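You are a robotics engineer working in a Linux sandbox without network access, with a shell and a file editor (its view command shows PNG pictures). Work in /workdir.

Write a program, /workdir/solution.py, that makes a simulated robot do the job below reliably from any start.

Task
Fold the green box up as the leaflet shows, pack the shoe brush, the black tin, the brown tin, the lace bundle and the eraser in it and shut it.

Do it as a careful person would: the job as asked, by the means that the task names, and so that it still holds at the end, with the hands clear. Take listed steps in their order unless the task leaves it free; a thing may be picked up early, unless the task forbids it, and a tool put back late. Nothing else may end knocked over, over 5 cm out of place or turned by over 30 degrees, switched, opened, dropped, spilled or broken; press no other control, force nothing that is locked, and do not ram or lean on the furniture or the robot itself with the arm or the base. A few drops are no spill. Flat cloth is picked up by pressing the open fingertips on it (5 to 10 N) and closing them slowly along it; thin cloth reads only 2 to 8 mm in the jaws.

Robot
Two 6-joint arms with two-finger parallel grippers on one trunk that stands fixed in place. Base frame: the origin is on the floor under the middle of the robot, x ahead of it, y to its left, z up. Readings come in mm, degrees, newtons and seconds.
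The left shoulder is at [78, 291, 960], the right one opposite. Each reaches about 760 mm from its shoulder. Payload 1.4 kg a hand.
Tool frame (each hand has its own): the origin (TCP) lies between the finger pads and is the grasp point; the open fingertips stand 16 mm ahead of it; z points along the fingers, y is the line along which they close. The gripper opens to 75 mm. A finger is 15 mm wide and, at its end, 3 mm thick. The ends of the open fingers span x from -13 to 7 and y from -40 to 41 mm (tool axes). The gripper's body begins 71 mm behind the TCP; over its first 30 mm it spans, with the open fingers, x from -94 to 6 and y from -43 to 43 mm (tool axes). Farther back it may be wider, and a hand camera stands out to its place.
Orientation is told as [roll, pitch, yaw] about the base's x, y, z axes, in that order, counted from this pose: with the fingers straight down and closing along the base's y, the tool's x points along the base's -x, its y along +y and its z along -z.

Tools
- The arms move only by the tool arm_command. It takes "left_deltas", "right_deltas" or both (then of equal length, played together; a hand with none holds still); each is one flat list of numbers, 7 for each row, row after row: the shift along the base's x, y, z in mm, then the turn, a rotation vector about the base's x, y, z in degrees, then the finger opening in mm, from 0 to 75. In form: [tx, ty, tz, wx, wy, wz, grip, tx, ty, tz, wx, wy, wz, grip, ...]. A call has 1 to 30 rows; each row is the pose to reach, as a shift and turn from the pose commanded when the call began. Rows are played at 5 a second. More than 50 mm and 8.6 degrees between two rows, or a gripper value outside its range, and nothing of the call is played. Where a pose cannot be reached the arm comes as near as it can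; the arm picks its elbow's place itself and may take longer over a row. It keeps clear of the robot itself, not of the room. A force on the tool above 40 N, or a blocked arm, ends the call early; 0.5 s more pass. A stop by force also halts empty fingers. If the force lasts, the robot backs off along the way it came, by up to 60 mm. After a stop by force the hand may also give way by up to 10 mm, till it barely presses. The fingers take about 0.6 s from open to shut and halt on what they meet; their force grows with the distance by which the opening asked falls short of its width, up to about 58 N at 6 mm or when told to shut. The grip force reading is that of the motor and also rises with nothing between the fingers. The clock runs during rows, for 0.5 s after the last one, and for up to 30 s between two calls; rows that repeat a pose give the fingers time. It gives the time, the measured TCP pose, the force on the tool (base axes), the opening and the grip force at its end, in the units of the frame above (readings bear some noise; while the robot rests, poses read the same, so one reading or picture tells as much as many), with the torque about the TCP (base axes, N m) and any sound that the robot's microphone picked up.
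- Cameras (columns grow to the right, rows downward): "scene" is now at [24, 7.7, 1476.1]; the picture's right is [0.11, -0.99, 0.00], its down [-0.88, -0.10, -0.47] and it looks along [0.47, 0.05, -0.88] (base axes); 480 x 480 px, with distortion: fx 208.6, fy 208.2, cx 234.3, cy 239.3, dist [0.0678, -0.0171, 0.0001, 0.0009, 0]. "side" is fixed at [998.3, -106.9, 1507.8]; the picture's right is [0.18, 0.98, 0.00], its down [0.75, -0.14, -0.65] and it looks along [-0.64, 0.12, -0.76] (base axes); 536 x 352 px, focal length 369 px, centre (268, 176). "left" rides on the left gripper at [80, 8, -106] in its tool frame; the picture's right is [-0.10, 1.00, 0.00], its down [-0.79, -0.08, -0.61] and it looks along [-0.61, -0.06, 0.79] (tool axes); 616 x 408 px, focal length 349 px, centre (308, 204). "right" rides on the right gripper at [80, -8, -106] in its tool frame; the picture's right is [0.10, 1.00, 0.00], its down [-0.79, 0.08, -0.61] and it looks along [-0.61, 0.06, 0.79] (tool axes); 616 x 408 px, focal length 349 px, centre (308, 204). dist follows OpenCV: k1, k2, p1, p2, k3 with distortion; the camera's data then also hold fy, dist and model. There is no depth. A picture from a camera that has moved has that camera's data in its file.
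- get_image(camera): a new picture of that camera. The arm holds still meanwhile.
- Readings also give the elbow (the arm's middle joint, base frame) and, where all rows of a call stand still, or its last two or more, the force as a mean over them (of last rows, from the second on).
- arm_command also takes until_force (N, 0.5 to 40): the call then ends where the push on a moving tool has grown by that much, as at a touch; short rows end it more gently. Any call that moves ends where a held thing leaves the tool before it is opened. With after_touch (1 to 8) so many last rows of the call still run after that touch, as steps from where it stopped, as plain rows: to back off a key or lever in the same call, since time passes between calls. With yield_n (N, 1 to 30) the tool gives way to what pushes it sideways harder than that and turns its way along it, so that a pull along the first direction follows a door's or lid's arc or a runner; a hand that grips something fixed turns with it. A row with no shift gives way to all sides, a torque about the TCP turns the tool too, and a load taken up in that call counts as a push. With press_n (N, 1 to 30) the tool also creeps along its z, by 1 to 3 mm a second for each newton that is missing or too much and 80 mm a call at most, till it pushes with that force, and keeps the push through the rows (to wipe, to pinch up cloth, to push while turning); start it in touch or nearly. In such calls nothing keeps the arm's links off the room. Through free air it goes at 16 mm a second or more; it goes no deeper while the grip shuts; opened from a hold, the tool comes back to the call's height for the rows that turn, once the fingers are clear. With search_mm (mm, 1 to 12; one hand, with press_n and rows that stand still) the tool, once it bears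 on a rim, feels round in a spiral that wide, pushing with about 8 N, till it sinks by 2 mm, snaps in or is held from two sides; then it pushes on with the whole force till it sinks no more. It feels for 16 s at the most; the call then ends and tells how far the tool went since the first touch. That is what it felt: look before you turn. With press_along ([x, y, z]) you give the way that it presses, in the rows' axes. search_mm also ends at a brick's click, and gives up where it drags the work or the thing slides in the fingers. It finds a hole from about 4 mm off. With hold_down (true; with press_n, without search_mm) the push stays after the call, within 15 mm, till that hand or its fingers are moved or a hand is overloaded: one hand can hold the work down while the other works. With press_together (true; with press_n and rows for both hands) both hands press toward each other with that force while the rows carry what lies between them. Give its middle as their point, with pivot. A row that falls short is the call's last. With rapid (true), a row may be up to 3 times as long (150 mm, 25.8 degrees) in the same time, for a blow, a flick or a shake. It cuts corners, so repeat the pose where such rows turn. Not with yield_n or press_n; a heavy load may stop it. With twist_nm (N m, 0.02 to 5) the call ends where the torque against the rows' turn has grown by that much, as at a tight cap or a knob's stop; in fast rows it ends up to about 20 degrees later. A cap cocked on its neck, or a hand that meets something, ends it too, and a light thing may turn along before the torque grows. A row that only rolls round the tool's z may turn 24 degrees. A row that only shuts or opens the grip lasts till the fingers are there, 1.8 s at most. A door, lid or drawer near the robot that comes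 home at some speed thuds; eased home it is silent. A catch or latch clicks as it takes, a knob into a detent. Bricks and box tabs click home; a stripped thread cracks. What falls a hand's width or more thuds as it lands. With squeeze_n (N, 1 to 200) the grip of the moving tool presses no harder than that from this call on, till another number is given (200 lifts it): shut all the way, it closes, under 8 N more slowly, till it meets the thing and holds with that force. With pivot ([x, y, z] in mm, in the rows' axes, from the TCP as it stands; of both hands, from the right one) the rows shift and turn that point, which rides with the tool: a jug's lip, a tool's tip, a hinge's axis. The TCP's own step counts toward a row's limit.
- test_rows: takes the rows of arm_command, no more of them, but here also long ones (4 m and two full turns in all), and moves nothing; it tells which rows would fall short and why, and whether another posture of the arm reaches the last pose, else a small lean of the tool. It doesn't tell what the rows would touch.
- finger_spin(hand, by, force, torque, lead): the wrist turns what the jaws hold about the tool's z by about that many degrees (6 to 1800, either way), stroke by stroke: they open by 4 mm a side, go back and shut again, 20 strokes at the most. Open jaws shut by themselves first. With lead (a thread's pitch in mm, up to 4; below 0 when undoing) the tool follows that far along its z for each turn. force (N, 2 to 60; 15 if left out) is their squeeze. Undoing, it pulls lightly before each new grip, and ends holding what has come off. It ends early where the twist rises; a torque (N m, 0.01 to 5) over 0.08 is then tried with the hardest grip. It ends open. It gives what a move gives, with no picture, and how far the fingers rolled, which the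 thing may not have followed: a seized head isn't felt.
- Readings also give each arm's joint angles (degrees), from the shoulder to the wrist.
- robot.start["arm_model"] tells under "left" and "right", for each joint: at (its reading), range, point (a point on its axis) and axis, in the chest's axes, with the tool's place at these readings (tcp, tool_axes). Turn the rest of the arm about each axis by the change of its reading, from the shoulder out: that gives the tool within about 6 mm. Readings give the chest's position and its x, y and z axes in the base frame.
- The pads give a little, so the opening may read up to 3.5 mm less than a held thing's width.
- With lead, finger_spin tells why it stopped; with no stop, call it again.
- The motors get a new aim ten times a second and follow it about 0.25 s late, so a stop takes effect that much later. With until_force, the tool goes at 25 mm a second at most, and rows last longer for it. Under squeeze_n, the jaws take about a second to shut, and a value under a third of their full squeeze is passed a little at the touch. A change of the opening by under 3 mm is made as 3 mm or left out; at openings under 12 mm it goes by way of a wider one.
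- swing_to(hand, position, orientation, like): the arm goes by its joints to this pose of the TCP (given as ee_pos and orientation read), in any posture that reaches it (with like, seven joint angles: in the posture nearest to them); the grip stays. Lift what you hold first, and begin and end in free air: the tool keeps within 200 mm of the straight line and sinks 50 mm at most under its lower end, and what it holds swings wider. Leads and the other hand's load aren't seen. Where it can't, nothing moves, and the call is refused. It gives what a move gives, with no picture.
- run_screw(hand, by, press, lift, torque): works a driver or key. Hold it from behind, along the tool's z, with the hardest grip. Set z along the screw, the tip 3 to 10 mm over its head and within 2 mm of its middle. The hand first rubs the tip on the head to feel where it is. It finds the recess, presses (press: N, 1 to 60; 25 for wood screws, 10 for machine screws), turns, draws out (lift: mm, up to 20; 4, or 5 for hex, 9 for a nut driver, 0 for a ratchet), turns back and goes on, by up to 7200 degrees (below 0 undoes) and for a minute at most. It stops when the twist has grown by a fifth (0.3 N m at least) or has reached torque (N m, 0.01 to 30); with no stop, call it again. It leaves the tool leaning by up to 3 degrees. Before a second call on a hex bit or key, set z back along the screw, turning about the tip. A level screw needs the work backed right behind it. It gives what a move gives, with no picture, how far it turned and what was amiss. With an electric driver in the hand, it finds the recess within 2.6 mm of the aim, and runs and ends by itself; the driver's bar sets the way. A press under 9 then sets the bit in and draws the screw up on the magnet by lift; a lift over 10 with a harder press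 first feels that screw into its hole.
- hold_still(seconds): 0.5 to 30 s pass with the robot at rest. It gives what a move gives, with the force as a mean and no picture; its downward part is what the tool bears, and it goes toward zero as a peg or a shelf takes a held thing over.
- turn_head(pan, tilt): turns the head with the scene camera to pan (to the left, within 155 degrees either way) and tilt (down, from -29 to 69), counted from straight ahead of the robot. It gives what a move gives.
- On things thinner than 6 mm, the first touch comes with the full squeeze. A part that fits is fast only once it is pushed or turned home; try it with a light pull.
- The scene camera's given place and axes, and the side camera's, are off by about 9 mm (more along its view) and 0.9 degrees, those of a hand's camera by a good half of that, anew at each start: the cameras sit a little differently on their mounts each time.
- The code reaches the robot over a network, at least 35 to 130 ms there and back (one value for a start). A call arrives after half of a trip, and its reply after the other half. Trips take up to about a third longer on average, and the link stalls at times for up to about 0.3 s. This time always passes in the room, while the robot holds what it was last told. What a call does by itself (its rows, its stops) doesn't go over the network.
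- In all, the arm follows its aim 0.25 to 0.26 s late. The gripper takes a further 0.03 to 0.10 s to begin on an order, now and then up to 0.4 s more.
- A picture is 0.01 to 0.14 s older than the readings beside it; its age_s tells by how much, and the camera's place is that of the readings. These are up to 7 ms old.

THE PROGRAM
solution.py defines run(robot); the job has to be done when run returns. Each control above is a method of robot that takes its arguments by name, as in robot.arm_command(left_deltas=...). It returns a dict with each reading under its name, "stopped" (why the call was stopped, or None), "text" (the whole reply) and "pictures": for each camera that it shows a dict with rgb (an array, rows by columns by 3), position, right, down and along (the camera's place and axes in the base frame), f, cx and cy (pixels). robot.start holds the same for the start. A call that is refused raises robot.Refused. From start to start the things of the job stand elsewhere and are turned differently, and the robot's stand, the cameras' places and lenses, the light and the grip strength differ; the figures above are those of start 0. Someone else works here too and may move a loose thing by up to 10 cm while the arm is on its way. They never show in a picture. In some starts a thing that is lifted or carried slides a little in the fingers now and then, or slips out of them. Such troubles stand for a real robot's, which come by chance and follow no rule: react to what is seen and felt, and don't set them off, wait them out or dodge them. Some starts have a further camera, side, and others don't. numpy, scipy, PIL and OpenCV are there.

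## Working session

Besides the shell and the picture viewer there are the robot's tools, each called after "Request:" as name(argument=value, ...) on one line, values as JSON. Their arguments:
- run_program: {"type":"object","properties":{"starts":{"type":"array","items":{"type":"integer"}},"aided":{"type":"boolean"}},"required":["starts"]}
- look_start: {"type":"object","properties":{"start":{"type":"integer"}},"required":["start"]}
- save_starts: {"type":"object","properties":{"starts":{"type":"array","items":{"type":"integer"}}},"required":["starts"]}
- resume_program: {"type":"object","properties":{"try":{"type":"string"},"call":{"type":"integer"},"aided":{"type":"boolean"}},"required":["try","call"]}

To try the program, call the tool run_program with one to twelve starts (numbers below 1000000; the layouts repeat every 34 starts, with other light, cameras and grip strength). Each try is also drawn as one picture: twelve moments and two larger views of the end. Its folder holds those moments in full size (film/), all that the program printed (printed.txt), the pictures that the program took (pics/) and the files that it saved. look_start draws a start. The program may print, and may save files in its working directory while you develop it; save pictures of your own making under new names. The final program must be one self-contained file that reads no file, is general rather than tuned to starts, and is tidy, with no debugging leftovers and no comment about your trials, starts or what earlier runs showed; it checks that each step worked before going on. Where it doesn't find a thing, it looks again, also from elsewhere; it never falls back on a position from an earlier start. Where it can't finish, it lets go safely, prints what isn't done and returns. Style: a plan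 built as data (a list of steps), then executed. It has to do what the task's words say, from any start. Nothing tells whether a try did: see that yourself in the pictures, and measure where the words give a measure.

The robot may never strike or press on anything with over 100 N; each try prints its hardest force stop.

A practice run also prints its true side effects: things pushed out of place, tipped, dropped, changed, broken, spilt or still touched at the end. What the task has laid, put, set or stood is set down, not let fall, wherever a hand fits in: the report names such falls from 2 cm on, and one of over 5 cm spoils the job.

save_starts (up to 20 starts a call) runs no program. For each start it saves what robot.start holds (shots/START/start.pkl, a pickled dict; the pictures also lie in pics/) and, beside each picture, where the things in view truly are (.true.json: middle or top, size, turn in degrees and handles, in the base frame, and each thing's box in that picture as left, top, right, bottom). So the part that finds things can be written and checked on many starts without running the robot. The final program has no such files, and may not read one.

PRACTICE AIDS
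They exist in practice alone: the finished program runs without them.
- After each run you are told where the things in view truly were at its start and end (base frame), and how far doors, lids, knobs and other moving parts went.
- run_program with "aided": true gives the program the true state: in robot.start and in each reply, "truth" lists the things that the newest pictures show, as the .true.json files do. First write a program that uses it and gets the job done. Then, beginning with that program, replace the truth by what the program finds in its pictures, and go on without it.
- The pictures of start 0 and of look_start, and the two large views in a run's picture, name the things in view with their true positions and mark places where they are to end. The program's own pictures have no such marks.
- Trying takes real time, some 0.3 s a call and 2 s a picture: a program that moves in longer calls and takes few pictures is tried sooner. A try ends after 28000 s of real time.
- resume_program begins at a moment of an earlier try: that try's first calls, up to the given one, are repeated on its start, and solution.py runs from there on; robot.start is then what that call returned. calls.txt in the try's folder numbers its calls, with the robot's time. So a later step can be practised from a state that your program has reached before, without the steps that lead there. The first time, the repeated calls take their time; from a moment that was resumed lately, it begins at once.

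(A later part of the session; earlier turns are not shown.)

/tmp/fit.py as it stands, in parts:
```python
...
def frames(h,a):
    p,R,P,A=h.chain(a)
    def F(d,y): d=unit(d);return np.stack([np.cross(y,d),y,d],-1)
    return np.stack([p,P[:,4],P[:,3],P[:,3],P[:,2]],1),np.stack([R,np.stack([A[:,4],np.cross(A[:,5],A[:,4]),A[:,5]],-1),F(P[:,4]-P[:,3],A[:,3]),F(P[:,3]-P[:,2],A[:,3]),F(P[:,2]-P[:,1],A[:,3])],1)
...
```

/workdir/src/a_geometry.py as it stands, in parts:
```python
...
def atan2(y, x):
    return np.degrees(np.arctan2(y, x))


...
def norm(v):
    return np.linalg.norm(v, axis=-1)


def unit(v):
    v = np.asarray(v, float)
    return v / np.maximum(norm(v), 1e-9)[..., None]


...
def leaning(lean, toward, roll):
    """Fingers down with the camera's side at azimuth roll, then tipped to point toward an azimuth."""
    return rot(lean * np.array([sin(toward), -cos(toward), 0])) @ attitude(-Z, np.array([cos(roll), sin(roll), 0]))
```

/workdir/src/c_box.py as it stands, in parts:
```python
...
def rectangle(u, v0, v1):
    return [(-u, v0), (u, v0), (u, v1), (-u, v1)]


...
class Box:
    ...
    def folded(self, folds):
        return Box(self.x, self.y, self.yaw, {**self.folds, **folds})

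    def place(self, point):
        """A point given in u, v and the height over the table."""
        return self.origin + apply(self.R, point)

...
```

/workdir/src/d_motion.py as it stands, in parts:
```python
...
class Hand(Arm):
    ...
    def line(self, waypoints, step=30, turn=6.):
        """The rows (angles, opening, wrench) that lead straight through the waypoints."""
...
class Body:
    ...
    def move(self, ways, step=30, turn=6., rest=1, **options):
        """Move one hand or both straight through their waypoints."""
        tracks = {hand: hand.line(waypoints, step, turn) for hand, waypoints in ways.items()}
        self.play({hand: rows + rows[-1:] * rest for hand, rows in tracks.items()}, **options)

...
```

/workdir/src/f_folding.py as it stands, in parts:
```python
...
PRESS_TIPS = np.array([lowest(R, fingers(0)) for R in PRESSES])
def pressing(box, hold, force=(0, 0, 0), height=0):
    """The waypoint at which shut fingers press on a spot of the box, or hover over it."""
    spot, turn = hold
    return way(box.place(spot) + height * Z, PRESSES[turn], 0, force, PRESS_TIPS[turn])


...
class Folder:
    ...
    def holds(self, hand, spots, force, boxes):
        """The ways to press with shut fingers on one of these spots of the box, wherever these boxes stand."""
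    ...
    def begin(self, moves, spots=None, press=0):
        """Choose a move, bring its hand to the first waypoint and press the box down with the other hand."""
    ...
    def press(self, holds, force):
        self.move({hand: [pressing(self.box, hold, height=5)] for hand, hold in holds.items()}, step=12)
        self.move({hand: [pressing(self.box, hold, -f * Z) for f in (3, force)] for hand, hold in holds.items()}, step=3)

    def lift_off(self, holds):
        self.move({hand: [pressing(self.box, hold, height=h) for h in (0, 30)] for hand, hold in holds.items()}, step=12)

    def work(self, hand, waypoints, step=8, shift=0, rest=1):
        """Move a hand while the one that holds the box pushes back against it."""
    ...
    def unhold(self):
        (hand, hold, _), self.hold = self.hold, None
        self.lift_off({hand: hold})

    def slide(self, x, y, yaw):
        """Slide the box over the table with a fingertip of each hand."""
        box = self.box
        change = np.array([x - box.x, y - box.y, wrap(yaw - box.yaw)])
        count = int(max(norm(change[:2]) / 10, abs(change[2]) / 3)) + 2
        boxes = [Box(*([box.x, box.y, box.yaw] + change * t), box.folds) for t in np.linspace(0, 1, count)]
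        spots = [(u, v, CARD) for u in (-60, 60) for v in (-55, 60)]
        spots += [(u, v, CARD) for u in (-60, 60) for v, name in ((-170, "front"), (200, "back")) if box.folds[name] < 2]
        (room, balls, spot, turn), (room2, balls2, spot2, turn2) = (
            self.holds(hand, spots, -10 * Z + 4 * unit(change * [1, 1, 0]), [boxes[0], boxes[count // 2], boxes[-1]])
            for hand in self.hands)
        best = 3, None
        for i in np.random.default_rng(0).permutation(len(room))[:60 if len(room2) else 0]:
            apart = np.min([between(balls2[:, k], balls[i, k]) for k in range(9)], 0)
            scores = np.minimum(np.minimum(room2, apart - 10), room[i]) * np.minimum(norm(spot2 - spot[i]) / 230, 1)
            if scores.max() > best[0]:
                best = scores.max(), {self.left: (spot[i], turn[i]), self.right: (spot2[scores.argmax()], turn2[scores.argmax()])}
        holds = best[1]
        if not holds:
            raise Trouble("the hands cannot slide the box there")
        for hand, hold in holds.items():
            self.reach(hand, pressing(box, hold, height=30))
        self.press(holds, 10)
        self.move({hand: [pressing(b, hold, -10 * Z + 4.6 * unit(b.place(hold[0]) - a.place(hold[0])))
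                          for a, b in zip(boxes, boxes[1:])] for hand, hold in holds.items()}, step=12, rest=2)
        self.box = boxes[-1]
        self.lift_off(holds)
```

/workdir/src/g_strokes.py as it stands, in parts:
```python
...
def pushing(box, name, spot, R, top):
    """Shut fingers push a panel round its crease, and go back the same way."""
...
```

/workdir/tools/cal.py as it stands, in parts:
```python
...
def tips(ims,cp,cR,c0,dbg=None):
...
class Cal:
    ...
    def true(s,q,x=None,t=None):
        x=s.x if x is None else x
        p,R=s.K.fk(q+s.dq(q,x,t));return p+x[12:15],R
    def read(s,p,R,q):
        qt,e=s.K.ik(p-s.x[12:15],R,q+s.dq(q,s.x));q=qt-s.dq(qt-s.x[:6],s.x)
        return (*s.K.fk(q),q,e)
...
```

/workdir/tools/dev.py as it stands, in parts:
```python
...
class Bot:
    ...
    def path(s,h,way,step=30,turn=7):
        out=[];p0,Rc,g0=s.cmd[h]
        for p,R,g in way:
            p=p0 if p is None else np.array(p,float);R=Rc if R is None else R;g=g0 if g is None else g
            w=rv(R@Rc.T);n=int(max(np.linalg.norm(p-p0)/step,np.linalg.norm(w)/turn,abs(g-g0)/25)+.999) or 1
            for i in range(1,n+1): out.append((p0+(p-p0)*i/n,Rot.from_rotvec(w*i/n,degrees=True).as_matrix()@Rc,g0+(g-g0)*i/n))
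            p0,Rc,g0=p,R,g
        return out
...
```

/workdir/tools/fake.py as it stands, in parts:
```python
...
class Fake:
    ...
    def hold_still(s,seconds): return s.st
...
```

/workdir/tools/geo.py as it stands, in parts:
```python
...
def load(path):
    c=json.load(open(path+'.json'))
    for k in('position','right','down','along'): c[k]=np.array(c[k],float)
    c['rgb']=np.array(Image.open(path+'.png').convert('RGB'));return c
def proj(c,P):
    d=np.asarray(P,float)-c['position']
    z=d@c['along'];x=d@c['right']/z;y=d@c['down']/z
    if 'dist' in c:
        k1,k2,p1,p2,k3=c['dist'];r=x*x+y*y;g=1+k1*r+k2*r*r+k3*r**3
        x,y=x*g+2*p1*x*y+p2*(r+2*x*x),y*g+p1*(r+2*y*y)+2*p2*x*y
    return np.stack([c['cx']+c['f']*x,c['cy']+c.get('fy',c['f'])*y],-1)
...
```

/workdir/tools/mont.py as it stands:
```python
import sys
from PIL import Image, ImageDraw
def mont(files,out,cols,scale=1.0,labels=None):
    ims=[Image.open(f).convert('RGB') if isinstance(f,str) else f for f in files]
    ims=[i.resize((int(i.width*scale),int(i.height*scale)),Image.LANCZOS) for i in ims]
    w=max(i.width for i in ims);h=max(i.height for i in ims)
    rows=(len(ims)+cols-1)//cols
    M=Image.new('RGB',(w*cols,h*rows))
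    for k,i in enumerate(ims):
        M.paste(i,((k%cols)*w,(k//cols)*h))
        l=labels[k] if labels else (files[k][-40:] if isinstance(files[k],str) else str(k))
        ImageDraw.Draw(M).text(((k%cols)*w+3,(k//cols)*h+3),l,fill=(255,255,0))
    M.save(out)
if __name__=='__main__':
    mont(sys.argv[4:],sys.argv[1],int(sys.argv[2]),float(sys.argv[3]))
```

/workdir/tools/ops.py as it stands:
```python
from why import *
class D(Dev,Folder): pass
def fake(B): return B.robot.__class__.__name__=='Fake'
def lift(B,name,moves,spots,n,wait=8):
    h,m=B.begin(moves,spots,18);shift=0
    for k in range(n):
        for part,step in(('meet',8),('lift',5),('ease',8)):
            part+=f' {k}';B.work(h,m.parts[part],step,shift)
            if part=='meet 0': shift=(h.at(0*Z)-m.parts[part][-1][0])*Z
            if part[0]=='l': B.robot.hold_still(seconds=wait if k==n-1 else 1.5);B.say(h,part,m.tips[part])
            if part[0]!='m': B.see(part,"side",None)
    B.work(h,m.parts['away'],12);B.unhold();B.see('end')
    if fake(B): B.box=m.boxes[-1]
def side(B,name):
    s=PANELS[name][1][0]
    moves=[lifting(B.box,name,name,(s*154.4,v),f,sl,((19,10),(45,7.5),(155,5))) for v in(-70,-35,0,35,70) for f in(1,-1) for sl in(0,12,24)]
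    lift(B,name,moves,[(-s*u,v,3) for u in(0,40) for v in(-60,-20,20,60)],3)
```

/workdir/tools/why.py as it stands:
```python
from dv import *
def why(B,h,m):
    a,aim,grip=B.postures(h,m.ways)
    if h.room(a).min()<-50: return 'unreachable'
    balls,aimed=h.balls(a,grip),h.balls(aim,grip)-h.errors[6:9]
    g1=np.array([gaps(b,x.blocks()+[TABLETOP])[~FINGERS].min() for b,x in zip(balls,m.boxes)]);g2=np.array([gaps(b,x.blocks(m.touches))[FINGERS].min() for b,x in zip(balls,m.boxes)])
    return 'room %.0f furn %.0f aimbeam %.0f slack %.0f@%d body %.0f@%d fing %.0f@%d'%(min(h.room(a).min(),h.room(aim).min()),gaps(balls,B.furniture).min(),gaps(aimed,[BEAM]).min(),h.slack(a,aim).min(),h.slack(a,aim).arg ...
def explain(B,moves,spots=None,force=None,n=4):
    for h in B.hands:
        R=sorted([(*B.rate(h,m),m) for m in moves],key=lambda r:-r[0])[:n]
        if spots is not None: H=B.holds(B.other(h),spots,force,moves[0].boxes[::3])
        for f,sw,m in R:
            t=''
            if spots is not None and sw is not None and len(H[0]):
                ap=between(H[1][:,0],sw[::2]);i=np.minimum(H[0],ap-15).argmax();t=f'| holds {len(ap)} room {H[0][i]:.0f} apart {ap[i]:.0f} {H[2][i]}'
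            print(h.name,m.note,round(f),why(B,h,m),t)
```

Request:
run_program(starts=[12], aided=true)

```text
start 12: the program crashed; ended at 71 s after 33 calls; force stops 0; side effects: none; picture: runs/038_start12/film.png
truly, at the start (base frame, mm): green box middle [339.0, 81.0, 741.0], turned 39.0 degrees; shoe brush middle [586.0, -159.0, 760.0], turned -49.0 degrees; green box inside top [338.0, 82.0, 743.0], turned 39.0 degrees; black tin middle [628.0, -63.0, 759.0], turned -49.0 degrees; brown tin middle [687.0, -131.0, 759.0], turned -49.0 degrees; lace bundle middle [484.0, -194.0, 758.0], turned -49.0 degrees; eraser middle [548.0, -268.0, 759.0], turned -49.0 degrees; green box left side middle [239.0, 0.0, 741.0], turned to 0.0 degrees (shut 90.0, open 0.0); green box back wall middle [264.0, 173.0, 741.0], turned to -0.0 degrees (shut 90.0, open 0.0); green box left back ear middle [165.0, 92.0, 741.0], turned to 0.0 degrees (shut 90.0, open 0.0); green box left front ear middle [313.0, -91.0, 741.0], turned to -0.0 degrees (shut 90.0, open 0.0); green box front wall middle [413.0, -11.0, 741.0], turned to -0.0 degrees (shut 90.0, open 0.0); green box right side middle [438.0, 161.0, 741.0], turned to 0.0 degrees (shut 90.0, open 0.0); green box right back ear middle [364.0, 253.0, 741.0], turned to 0.0 degrees (shut 90.0, open 0.0); green box lid middle [193.0, 261.0, 741.0], turned to 0.0 degrees (shut 90.0, open 0.0); green box wall top middle [432.0, -34.0, 741.0], turned to -0.0 degrees (shut 90.0, open 0.0)
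truly, at the end (base frame, mm): green box middle [336.0, 113.0, 742.0], turned 54.0 degrees; shoe brush middle [586.0, -159.0, 760.0], turned -49.0 degrees; green box inside top [335.0, 114.0, 743.0], turned 54.0 degrees; black tin middle [628.0, -63.0, 759.0], turned -49.0 degrees; brown tin middle [687.0, -131.0, 759.0], turned -49.0 degrees; lace bundle middle [484.0, -194.0, 758.0], turned -49.0 degrees; eraser middle [548.0, -268.0, 759.0], turned -49.0 degrees; green box right side middle [397.0, 199.0, 768.0], turned to 82.4 degrees (shut 90.0, open 0.0); green box left side middle [261.0, 9.0, 742.0], turned to 0.4 degrees (shut 90.0, open 0.0); green box front wall middle [432.0, 44.0, 742.0], turned to 0.1 degrees (shut 90.0, open 0.0); green box left front ear middle [357.0, -59.0, 742.0], turned to -0.0 degrees (shut 90.0, open 0.0); green box right front ear middle [493.0, 130.0, 768.0], turned to -1.1 degrees (shut 90.0, open 0.0); green box right back ear middle [302.0, 268.0, 768.0], turned to -1.2 degrees (shut 90.0, open 0.0); green box wall top middle [456.0, 27.0, 742.0], turned to -0.2 degrees (shut 90.0, open 0.0); green box back wall middle [240.0, 182.0, 741.0], turned to -0.0 degrees (shut 90.0, open 0.0); green box left back ear middle [166.0, 78.0, 742.0], turned to 0.3 degrees (shut 90.0, open 0.0)
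truly, parts that move: green box left side turns from 90 (shut) to 0 (open) degrees: 0 at the start, 0 to 0.4 on the way, 0.4 at the end; green box back wall turns from 90 (shut) to 0 (open) degrees: -0 at the start, -0 to -0 on the way, -0 at the end; green box left back ear turns from 90 (shut) to 0 (open) degrees: 0 at the start, 0 to 0.3 on the way, 0.3 at the end; green box left front ear turns from 90 (shut) to 0 (open) degrees: -0 at the start, -0 to -0 on the way, -0 at the end; green box front wall turns from 90 (shut) to 0 (open) degrees: -0 at the start, -0 to 0.1 on the way, 0.1 at the end; green box right side turns from 90 (shut) to 0 (open) degrees: 0 at the start, 0 to 139.5 on the way, 82.4 at the end; green box right back ear turns from 90 (shut) to 0 (open) degrees: 0 at the start, -10.1 to 0.2 on the way, -1.2 at the end; green box lid turns from 90 (shut) to 0 (open) degrees: 0 at the start, 0 to 0 on the way, -0 at the end
#1  339.0 81.0 39.0 (0, 741.0) 
#2  336.0 113.0 54.0 (0, 742.0) 
   plan 29.6 left (array([154.4,   0. ]), 1, 0) (array([-40., -20.,   3.]), np.int64(341))
lift 0 l at [149.4   0.4  19. ] err [-2.6  0.4  1.3] rot [0.1 1.  0.5] push [-10.3   0.1   1.2] g 51.3 #3 lift 0 336.0 113.0 54.0 (0, 741.0) right=19.9
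#4 ease 0 336.0 113.0 54.0 (0, 741.0) right=4.5
lift 1 l at [139.8   0.5  38.7] err [-0.2  0.5  0.5] rot [-0.2 -0.  -0.2] push [-6.8  0.1  1.6] g 51.0 #5 lift 1 336.0 113.0 54.0 (0, 741.0) right=43.5
#6 ease 1 336.0 113.0 54.0 (0, 741.0) right=18.9
lift 2 l at [70.4  1.3 29.1] err [6.3 1.3 8.1] rot [ 0.3 -1.6  0.3] push [-2.9 -0.4 -8.1] g 50.8 #7 lift 2 336.0 113.0 54.0 (0, 741.0) right=139.5 right back ear=-10.1 right front ear=-10.1
#8 ease 2 336.0 113.0 54.0 (0, 741.0) right=82.5 right back ear=-1.2 right front ear=-1.1
#9 end 336.0 113.0 54.0 (0, 742.0) right=82.4 right front ear=-1.1 right back ear=-1.2
Traceback (most recent call last):
  File "solution.py", line 9, in run
    side(B,'left')
    ~~~~^^^^^^^^^^
  File "/workdir/tools/ops.py", line 17, in side
    lift(B,name,moves,[(-s*u,v,3) for u in(0,40) for v in(-60,-20,20,60)],3)
    ~~~~^^^^^^^^^^^^^^^^^^^^^^^^^^^^^^^^^^^^^^^^^^^^^^^^^^^^^^^^^^^^^^^^^^^^
  File "/workdir/tools/ops.py", line 5, in lift
    h,m=B.begin(moves,spots,18);shift=0
        ~~~~~~~^^^^^^^^^^^^^^^^
  File "/workdir/src/f_folding.py", line 198, in begin
    raise Trouble("the hands find no room to work")
dv.Trouble: the hands find no room to work
```

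```bash
cd /workdir; python3 - <<'E'
s=open('src/f_folding.py').read()
a=s.index("        self.press(holds, 10)\n")
s=s[:a]+'''        self.press(holds, 10)
        drags = {hand: 5 * unit(boxes[-1].place(hold[0]) - boxes[-2].place(hold[0])) for hand, hold in holds.items()}
        self.move({hand: [pressing(b, hold, -10 * Z + 5 * unit(b.place(hold[0]) - a.place(hold[0])))
                          for a, b in zip(boxes, boxes[1:])] for hand, hold in holds.items()}, step=12, rest=2)
        self.box = boxes[-1]
        for _ in range(4):
            lags = {hand: (self.box.place(spot) - hand.at(PRESS_TIPS[turn])) * [1, 1, 0] for hand, (spot, turn) in holds.items()}
            print("   lag", [(h[0], lag) for h, lag in zip(holds.values(), lags.values())])
            if max(map(norm, lags.values())) < 4:
                break
            drags = {hand: drags[hand] + unit(lag) * min(.2 * norm(lag), 2) for hand, lag in lags.items()}
            self.move({hand: [pressing(self.box, hold, drags[hand] - 10 * Z)] for hand, hold in holds.items()}, rest=2)
        self.lift_off(holds)
'''
s=s.replace('''        spots += [(u, v, CARD) for u in (-60, 60) for v, name in ((-170, "front"), (200, "back")) if box.folds[name] < 2]''','''        spots += [(u, v, CARD) for u in (-60, 60) for v, name in ((-175, "front"), (120, "back"), (180, "back"), (250, "back"))
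                  if box.folds[name] < 2]''')
s=s.replace("np.minimum(norm(spot2 - spot[i]) / 230, 1)","np.minimum(norm(spot2 - spot[i]) / 320, 1) ** 2")
open('src/f_folding.py','w').write(s)
E
cat > solution.py <<'E'
import sys;sys.path.insert(0,'/workdir/tools')
from ops import *
def run(robot):
    B=D(robot,12);B.see()
    B.slide(345,108,64);b=B.box;B.see()
    side(B,'left')
E
```

```text
(no output)
```

Request:
resume_program(try="038_start12", call=33, aided=true)

```text
start 12: the program ran to its end; ended at 175 s after 41 calls; force stops 0; side effects: none; picture: runs/039_start12/film.png
truly, at the start (base frame, mm): green box middle [339.0, 81.0, 741.0], turned 39.0 degrees; shoe brush middle [586.0, -159.0, 760.0], turned -49.0 degrees; green box inside top [338.0, 82.0, 743.0], turned 39.0 degrees; black tin middle [628.0, -63.0, 759.0], turned -49.0 degrees; brown tin middle [687.0, -131.0, 759.0], turned -49.0 degrees; lace bundle middle [484.0, -194.0, 758.0], turned -49.0 degrees; eraser middle [548.0, -268.0, 759.0], turned -49.0 degrees; green box left side middle [239.0, 0.0, 741.0], turned to 0.0 degrees (shut 90.0, open 0.0); green box back wall middle [264.0, 173.0, 741.0], turned to -0.0 degrees (shut 90.0, open 0.0); green box left back ear middle [165.0, 92.0, 741.0], turned to 0.0 degrees (shut 90.0, open 0.0); green box left front ear middle [313.0, -91.0, 741.0], turned to -0.0 degrees (shut 90.0, open 0.0); green box front wall middle [413.0, -11.0, 741.0], turned to -0.0 degrees (shut 90.0, open 0.0); green box right side middle [438.0, 161.0, 741.0], turned to 0.0 degrees (shut 90.0, open 0.0); green box right back ear middle [364.0, 253.0, 741.0], turned to 0.0 degrees (shut 90.0, open 0.0); green box lid middle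 [193.0, 261.0, 741.0], turned to 0.0 degrees (shut 90.0, open 0.0); green box wall top middle [432.0, -34.0, 741.0], turned to -0.0 degrees (shut 90.0, open 0.0)
truly, at the end (base frame, mm): green box middle [347.0, 110.0, 741.0], turned 62.0 degrees; shoe brush middle [586.0, -159.0, 760.0], turned -49.0 degrees; green box inside top [345.0, 111.0, 743.0], turned 62.0 degrees; black tin middle [628.0, -63.0, 759.0], turned -49.0 degrees; brown tin middle [687.0, -131.0, 759.0], turned -49.0 degrees; lace bundle middle [484.0, -194.0, 758.0], turned -49.0 degrees; eraser middle [548.0, -268.0, 759.0], turned -49.0 degrees; green box right side middle [396.0, 203.0, 768.0], turned to 82.2 degrees (shut 90.0, open 0.0); green box left front ear middle [400.0, -39.0, 768.0], turned to -1.3 degrees (shut 90.0, open 0.0); green box left side middle [297.0, 17.0, 768.0], turned to 81.3 degrees (shut 90.0, open 0.0); green box front wall middle [451.0, 54.0, 742.0], turned to 0.1 degrees (shut 90.0, open 0.0); green box right front ear middle [500.0, 147.0, 768.0], turned to -1.1 degrees (shut 90.0, open 0.0); green box wall top middle [477.0, 40.0, 742.0], turned to -0.2 degrees (shut 90.0, open 0.0); green box back wall middle [242.0, 166.0, 742.0], turned to 0.0 degrees (shut 90.0, open 0.0); green box right back ear middle [293.0, 259.0, 768.0], turned to -1.1 degrees (shut 90.0, open 0.0); green box inner wall middle [503.0, 26.0, 742.0], turned to 0.2 degrees (shut 90.0, open 0.0)
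truly, parts that move: green box left side turns from 90 (shut) to 0 (open) degrees: 0 at the start, 0 to 137.6 on the way, 81.3 at the end; green box back wall turns from 90 (shut) to 0 (open) degrees: -0 at the start, -0 to 0.1 on the way, 0 at the end; green box left back ear turns from 90 (shut) to 0 (open) degrees: 0 at the start, 0 to 0.3 on the way, 0.2 at the end; green box left front ear turns from 90 (shut) to 0 (open) degrees: -0 at the start, -6 to -0 on the way, -1.3 at the end; green box front wall turns from 90 (shut) to 0 (open) degrees: -0 at the start, -0 to 0.1 on the way, 0.1 at the end; green box right side turns from 90 (shut) to 0 (open) degrees: 0 at the start, 0 to 139.5 on the way, 82.2 at the end; green box right back ear turns from 90 (shut) to 0 (open) degrees: 0 at the start, -10.1 to 0.2 on the way, -1.1 at the end; green box lid turns from 90 (shut) to 0 (open) degrees: 0 at the start, 0 to 0 on the way, -0 at the end
resumed 0.3
#1  336.0 113.0 54.0 (0, 742.0) right=82.4 right front ear=-1.1 right back ear=-1.2
   lag [(array([  60., -175.,    3.]), array([-0., -1.,  0.])), (array([-60., 120.,   3.]), array([-4.8, -5.2, -0. ]))]
   lag [(array([  60., -175.,    3.]), array([-0.2, -1.6,  0. ])), (array([-60., 120.,   3.]), array([-4.9, -3.3, -0. ]))]
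   lag [(array([  60., -175.,    3.]), array([-0.4, -1.9,  0. ])), (array([-60., 120.,   3.]), array([-4.8, -2.1, -0. ]))]
   lag [(array([  60., -175.,    3.]), array([-0.3, -1.9,  0. ])), (array([-60., 120.,   3.]), array([-4.4, -1.9, -0. ]))]
#2  346.0 110.0 61.0 (0, 742.0) right front ear=-1.1
   plan 13.4 right (array([-154.4,  -70. ]), -1, 0) (array([ 40., -20.,   3.]), np.int64(281))
lift 0 r at [-149.2  -72.7   22.4] err [ 2.8 -2.7  3.2] rot [-0.6 -0.2  0.1] push [11.5  0.6  0.6] g 51.3 #3 lift 0 346.0 110.0 62.0 (0, 741.0) right=82.2 left=22.8 right front ear=-1.1 right back ear=-1.1
#4 ease 0 346.0 110.0 62.0 (0, 741.0) right=82.2 left=7.7 right front ear=-1.1 right back ear=-1.1
lift 1 r at [-125.5  -70.8   49.4] err [15.7 -3.3  9.6] rot [-0.7 -3.3 -0.1] push [ 5.7  0.2 -1. ] g 50.8 #5 lift 1 347.0 110.0 62.0 (0, 741.0) right=82.2 left=64.1 right front ear=-1.1 right back ear=-1.1
#6 ease 1 347.0 110.0 62.0 (0, 741.0) right=82.2 left=33.0 right front ear=-1.1 right back ear=-1.1
lift 2 r at [-72.4 -70.4  30.4] err [-6.7 -2.4  7.9] rot [-0.2  1.5 -0.1] push [ 3.7  0.7 -7.3] g 50.8 #7 lift 2 347.0 110.0 62.0 (0, 741.0) left front ear=-6.0 right=82.2 left=137.6 right front ear=-1.1 right back ear=-1.1
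#8 ease 2 347.0 110.0 62.0 (0, 741.0) left front ear=-1.3 right=82.2 left=81.3 right front ear=-1.1 right back ear=-1.1
#9 end 347.0 110.0 62.0 (0, 741.0) right=82.2 left front ear=-1.3 left=81.3 right front ear=-1.1 right back ear=-1.1
```

```bash
cd /workdir; cat >> tools/ops.py <<'E'
def ear_moves(box,name,top=148):
    out=PANELS[name][1];s=PANELS[PANELS[name][0]][1][0];spot=(s*122,out[1]*134);M=[]
    az=lambda a:atan2(*box.folded({name:a}).frames[name][0][1::-1,2])
    for c in(40,70,100):
        for lean in(0,15,28):
            for t in(range(-20,340,45) if lean else [0]):
                try: m=pushing(box,name,spot,leaning(lean,az(t),az(c)),top)
                except Trouble: continue
                m.note=(c,lean,t);m.cost=3*lean/28*(1-cos(t-90))+abs(c-70)/30;M.append(m)
    return M
def ear(B,name,top=148):
    sp=[(u,v,3) for u in(-50,0,50) for v in((0,50,118,190) if 'front' in name else(0,-50,-118,-175))]
    h,m=B.begin(ear_moves(B.box,name,top),sp,14);W=m.parts['push']
    B.work(h,W[:5],8);B.say(h,'half',m.tips['push']);B.see('half',show=[name,PANELS[name][0]])
    B.work(h,W[5:],8);B.robot.hold_still(seconds=8);B.say(h,'top',m.tips['push']);B.see('top',show=[name,PANELS[name][0]])
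    B.work(h,m.parts['ease'],10);B.unhold();B.see('end',show=[name,PANELS[name][0]])
E
cat > solution.py <<'E'
import sys;sys.path.insert(0,'/workdir/tools')
from ops import *
def run(robot):
    B=D(robot,12);B.see()
    for n in('right front ear','left front ear','right back ear','left back ear'):
        try: ear(B,n)
        except Trouble as e: print(n,e)
E
```

```text
(no output)
```

Request:
resume_program(try="039_start12", call=74, aided=true)

```text
start 12: the program ran to its end; ended at 286 s after 37 calls; force stops 0; side effects: none; picture: runs/040_start12/film.png
truly, at the start (base frame, mm): green box middle [339.0, 81.0, 741.0], turned 39.0 degrees; shoe brush middle [586.0, -159.0, 760.0], turned -49.0 degrees; green box inside top [338.0, 82.0, 743.0], turned 39.0 degrees; black tin middle [628.0, -63.0, 759.0], turned -49.0 degrees; brown tin middle [687.0, -131.0, 759.0], turned -49.0 degrees; lace bundle middle [484.0, -194.0, 758.0], turned -49.0 degrees; eraser middle [548.0, -268.0, 759.0], turned -49.0 degrees; green box left side middle [239.0, 0.0, 741.0], turned to 0.0 degrees (shut 90.0, open 0.0); green box back wall middle [264.0, 173.0, 741.0], turned to -0.0 degrees (shut 90.0, open 0.0); green box left back ear middle [165.0, 92.0, 741.0], turned to 0.0 degrees (shut 90.0, open 0.0); green box left front ear middle [313.0, -91.0, 741.0], turned to -0.0 degrees (shut 90.0, open 0.0); green box front wall middle [413.0, -11.0, 741.0], turned to -0.0 degrees (shut 90.0, open 0.0); green box right side middle [438.0, 161.0, 741.0], turned to 0.0 degrees (shut 90.0, open 0.0); green box right back ear middle [364.0, 253.0, 741.0], turned to 0.0 degrees (shut 90.0, open 0.0); green box lid middle [193.0, 261.0, 741.0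], turned to 0.0 degrees (shut 90.0, open 0.0); green box wall top middle [432.0, -34.0, 741.0], turned to -0.0 degrees (shut 90.0, open 0.0)
truly, at the end (base frame, mm): green box middle [346.0, 110.0, 741.0], turned 62.0 degrees; shoe brush middle [586.0, -159.0, 760.0], turned -49.0 degrees; green box inside top [345.0, 110.0, 743.0], turned 62.0 degrees; black tin middle [628.0, -63.0, 759.0], turned -49.0 degrees; brown tin middle [687.0, -131.0, 759.0], turned -49.0 degrees; lace bundle middle [484.0, -194.0, 758.0], turned -49.0 degrees; eraser middle [548.0, -268.0, 759.0], turned -49.0 degrees; green box right back ear middle [308.0, 227.0, 777.0], turned to 88.6 degrees (shut 90.0, open 0.0); green box left side middle [295.0, 15.0, 768.0], turned to 77.3 degrees (shut 90.0, open 0.0); green box back wall middle [242.0, 166.0, 742.0], turned to 0.0 degrees (shut 90.0, open 0.0); green box left front ear middle [387.0, -2.0, 774.0], turned to 87.7 degrees (shut 90.0, open 0.0); green box right side middle [399.0, 208.0, 766.0], turned to 67.1 degrees (shut 90.0, open 0.0); green box front wall middle [450.0, 53.0, 742.0], turned to 0.0 degrees (shut 90.0, open 0.0); green box right lid wing middle [196.0, 325.0, 742.0], turned to 0.1 degrees (shut 90.0, open 0.0); green box lid middle [143.0, 220.0, 742.0], turned to -0.0 degrees (shut 90.0, open 0.0); green box wall top middle [476.0, 39.0, 742.0], turned to 0.5 degrees (shut 90.0, open 0.0)
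truly, parts that move: green box left side turns from 90 (shut) to 0 (open) degrees: 0 at the start, 0 to 137.6 on the way, 77.3 at the end; green box back wall turns from 90 (shut) to 0 (open) degrees: -0 at the start, -0 to 0.5 on the way, 0 at the end; green box left back ear turns from 90 (shut) to 0 (open) degrees: 0 at the start, -1.3 to 0.3 on the way, -1.2 at the end; green box left front ear turns from 90 (shut) to 0 (open) degrees: -0 at the start, -6 to 147.9 on the way, 87.7 at the end; green box front wall turns from 90 (shut) to 0 (open) degrees: -0 at the start, -2 to 0.1 on the way, 0 at the end; green box right side turns from 90 (shut) to 0 (open) degrees: 0 at the start, 0 to 106.9 on the way, 67.1 at the end; green box right back ear turns from 90 (shut) to 0 (open) degrees: 0 at the start, -1.2 to 151 on the way, 88.6 at the end; green box lid turns from 90 (shut) to 0 (open) degrees: 0 at the start, -0.1 to 0 on the way, -0 at the end
resumed 0.7
#1  347.0 110.0 62.0 (0, 741.0) right=82.2 left front ear=-1.3 left=81.3 right front ear=-1.1 right back ear=-1.1
   plan 28.3 left (100, 0, 0) (array([-50.,  50.,   3.]), np.int64(200))
half l at [ 103.4 -127.6   49.7] err [ 5.6  1.9 -1.5] rot [ 0.7 -0.5  0.3] push [-2.3  0.7  0.6] g 0.0 #2 half 347.0 110.0 62.0 (0, 742.0) right front ear=12.9 right=98.2
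top l at [103.1 -71.8  59.5] err [ 21.  -22.5   6.2] rot [-5.1 -4.8  0.2] push [-4.1  3.6 -1. ] g 0.0 #3 top 346.0 110.0 62.0 (0, 742.0) right front ear=9.6 right=106.9
#4 end 346.0 110.0 62.0 (0, 741.0) right front ear=1.4 right=82.5
   plan 28.4 right (100, 0, 0) (array([  0., 118.,   3.]), np.int64(388))
half r at [ -96.5 -128.7   52.7] err [2.1 1.1 1.3] rot [ 0.1 -0.1  0.2] push [ 1.3  0.8 -0.2] g 0.0 #5 half 346.0 110.0 62.0 (0, 742.0) left front ear=24.9 left=92.1
top r at [-85.4 -49.6  52.5] err [-2.4 -0.7 -1.3] rot [-0.2  0.4 -0.2] push [-0.6  0.8  0.3] g 0.0 #6 top 346.0 110.0 62.0 (0, 741.0) left front ear=147.9 left=78.6
#7 end 346.0 110.0 62.0 (0, 742.0) left front ear=87.7 left=77.3
   plan 14.9 left (40, 15, -20) (array([0., 0., 3.]), np.int64(210))
half l at [118.6 145.2  49.3] err [-1.2 -1.8 -0.3] rot [-0.7  0.4  0.3] push [-0.9 -0.5  1.4] g 0.0 #8 half 346.0 110.0 62.0 (0, 741.0) right back ear=42.7 right=82.4
top l at [104.2  86.5  52.7] err [3.5 7.5 0.4] rot [ 2.4 -1.1  0.3] push [ 1.1 -4.4 -2.3] g 0.0 #9 top 346.0 110.0 62.0 (0, 741.0) right back ear=151.0 right=66.6
#10 end 346.0 110.0 62.0 (0, 741.0) right back ear=88.6 right=67.1
left back ear the hands find no room to work
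```

```bash
cd /workdir; python3 - <<'E'
import sys;sys.path.insert(0,'tools')
from geo import *
from mont import *
L=[];T=[]
for s in (0,3,5,8,9,12,15,16,17,23,27,31):
    c=load(f'shots/{s}/pics/000_side');k=2.4
    xs=np.arange(850,-50,-k);ys=np.arange(750,-350,-k)
    G=np.stack([*np.meshgrid(xs,ys,indexing='ij'),np.full((len(xs),len(ys)),741.)],-1)
    q=proj(c,G).astype(np.float32);im=cv2.remap((255*(c['rgb']/255)**.7).astype(np.uint8),q[...,0],q[...,1],cv2.INTER_LINEAR)
    P=lambda x,y:(int((750-y)/k),int((850-x)/k))
    cv2.rectangle(im,P(165,440),P(-80,-440),(255,0,0),1)
    for x in range(0,900,100):
        for y in range(-300,800,100): cv2.circle(im,P(x,y),3 if (x,y)==(400,0) else 1,(0,0,255),-1)
    L.append(Image.fromarray(im));T.append(str(s))
mont(L,'v/a.png',4,1,T)
E
```

```text
(no output)
```

View /workdir/v/a.png

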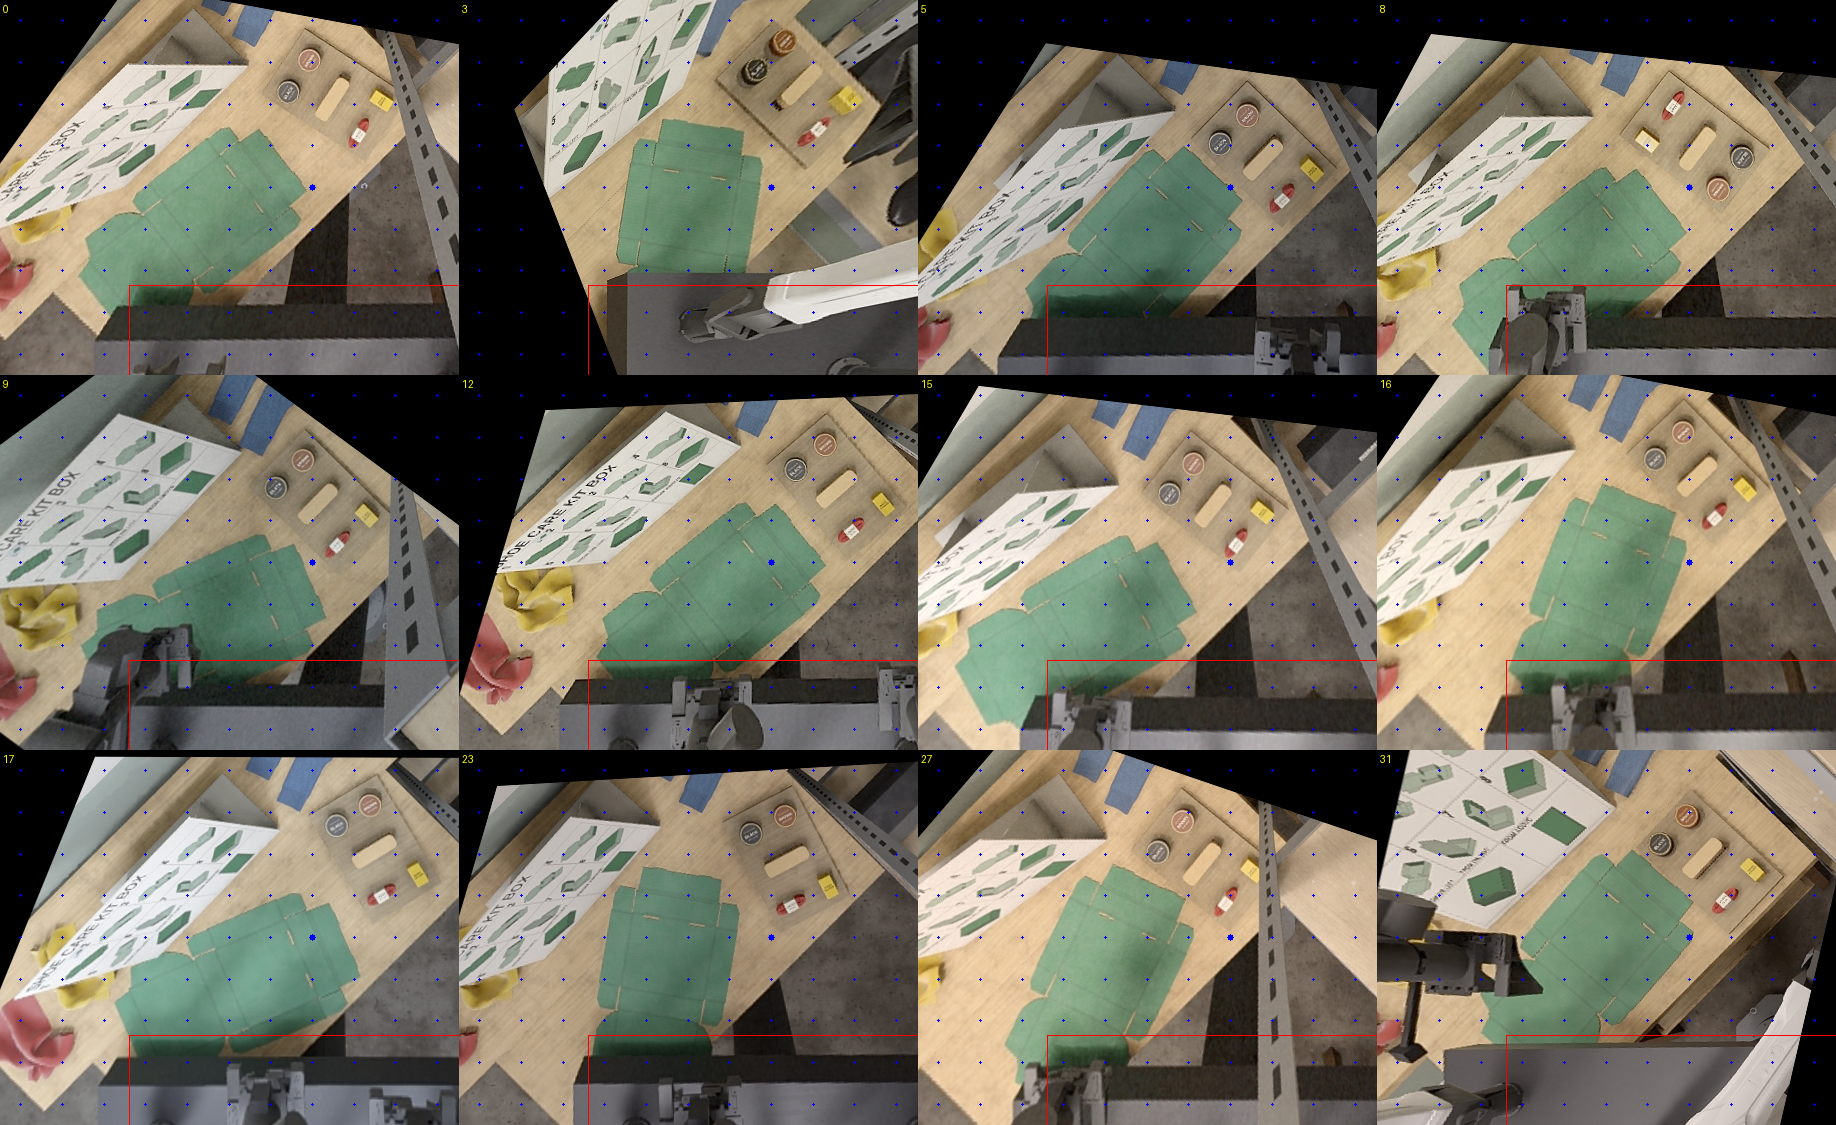

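```bash
cd /workdir; cat > tools/lay.py <<'E'
import sys,json,glob,pickle;sys.path.insert(0,'/workdir/tools')
from geo import *
from mont import *
L=[];T=[];out={}
for s in range(34):
    Tr={}
    for f in glob.glob(f'shots/{s}/pics/*.true.json'): Tr.update({x['name']:x for x in json.load(open(f))['things']})
    c=load(f'shots/{s}/pics/000_side');k=4.
    xs=np.arange(900,-50,-k);ys=np.arange(750,-550,-k)
    G=np.stack([*np.meshgrid(xs,ys,indexing='ij'),np.full((len(xs),len(ys)),741.)],-1)
    q=proj(c,G).astype(np.float32);im=cv2.remap(c['rgb'],q[...,0],q[...,1],cv2.INTER_LINEAR)
    P=lambda p:(int((750-p[1])/k),int((900-p[0])/k))
    f=im.astype(float)+1;b=Tr['green box'];ctr=np.array(b['centre'][:2])
    wood=(f[...,0]/f[...,2]>1.3)&(f[...,0]>f[...,1])&(f[...,0]/f[...,1]<1.5);lv=np.percentile(f[...,1][wood],70)
    white=((f.max(2)/f.min(2)<1.3)&(f[...,1]>lv*.95)).astype(np.uint8)
    dirn=np.array([.7,.7]) if s!=14 else np.array([1,0.])
    white&=((G[...,:2]-ctr)@dirn>120)
    white=cv2.morphologyEx(white,cv2.MORPH_OPEN,np.ones((2,2)))
    n,lab,st,_=cv2.connectedComponentsWithStats(white);m=lab==1+st[1:,4].argmax()
    pts=G[m][:,:2].astype(np.float32);h=cv2.approxPolyDP(cv2.convexHull(pts),7,True)[:,0]
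    best=None
    for a,e in zip(h,np.roll(h,-1,0)):
        t=(e-a)/np.linalg.norm(e-a);nn=np.array([-t[1],t[0]]);nn*=np.sign(nn@(pts.mean(0)-a))
        if nn@dirn>.8 and (best is None or np.linalg.norm(e-a)>np.linalg.norm(best[1]-best[0])): best=(a,e) if a[1]<e[1] else (e,a)
    a,e=best;ln=np.linalg.norm(e-a);e=a+(e-a)/ln*max(400,ln)
    br=Tr['shoe brush'];y=np.radians(br['yaw']);A=np.array([[np.cos(y),-np.sin(y)],[np.sin(y),np.cos(y)]])
    bd=np.array(br['centre'][:2])+np.array([(-92,-135),(92,-135),(92,135),(-92,135)])@A.T
    im=(255*(im/255)**.7).astype(np.uint8);cv2.line(im,P(a),P(e),(255,0,0),1);cv2.polylines(im,[np.array([P(p) for p in bd])],True,(255,0,0),1)
    t=(e-a)/np.linalg.norm(e-a);nn=np.array([t[1],-t[0]]);cv2.line(im,P(a-nn*415),P(e-nn*415),(0,0,255),1)
    out[s]=dict(box=(*ctr,b['yaw']),leaflet=(a,e),board=(*br['centre'][:2],br['yaw']))
    print(s,a.round(),e.round(),round(ln),round(np.degrees(np.arctan2(nn[1],nn[0]))),round(a@nn))
    L.append(Image.fromarray(im));T.append(str(s))
mont(L,'v/a.png',6,1,T);pickle.dump(out,open('lay.pkl','wb'))
E
python3 tools/lay.py | paste - - -
```

```text
0 [688. 158.] [400. 450.] 410 45 601	1 [732. 194.] [420. 466.] 414 49 627	2 [640. 150.] [332. 426.] 414 48 539
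3 [636. 214.] [376. 530.] 409 39 627	4 [744. 146.] [436. 434.] 422 47 615	5 [576. 138.] [268. 430.] 424 47 496
6 [588. 274.] [260. 550.] 429 50 588	7 [552. 138.] [284. 450.] 411 41 509	8 [564. 238.] [284. 542.] 413 43 576
9 [660. 174.] [360. 454.] 410 47 578	10 [608. 138.] [300. 446.] 436 45 528	11 [668. 254.] [392. 554.] 408 43 664
12 [676.  74.] [400. 390.] 420 41 558	13 [588. 174.] [284. 470.] 424 46 535	14 [ 684. -326.] [700.  98.] 424 -2 696
15 [580. 270.] [312. 582.] 411 41 616	16 [664. 278.] [344. 550.] 420 50 642	17 [656.  74.] [352. 366.] 422 46 508
18 [652. 138.] [308. 374.] 417 56 483	19 [692. 218.] [388. 482.] 403 49 618	20 [620. 146.] [308. 414.] 411 49 515
21 [688. 194.] [380. 470.] 414 48 604	22 [700. 250.] [392. 542.] 424 47 663	23 [660. 270.] [348. 542.] 414 49 637
24 [608. 226.] [288. 502.] 423 49 568	25 [660.  70.] [384. 390.] 423 41 546	26 [604. 118.] [344. 426.] 403 40 538
27 [628. 306.] [384. 630.] 406 37 686	28 [620. 258.] [356. 582.] 418 39 644	29 [572. 242.] [272. 534.] 419 46 572
30 [584. 146.] [292. 454.] 424 43 524	31 [632. 254.] [360. 547.] 311 43 636	32 [688. 214.] [412. 503.] 376 44 645
33 [640. 162.] [308. 422.] 422 52 522		
```

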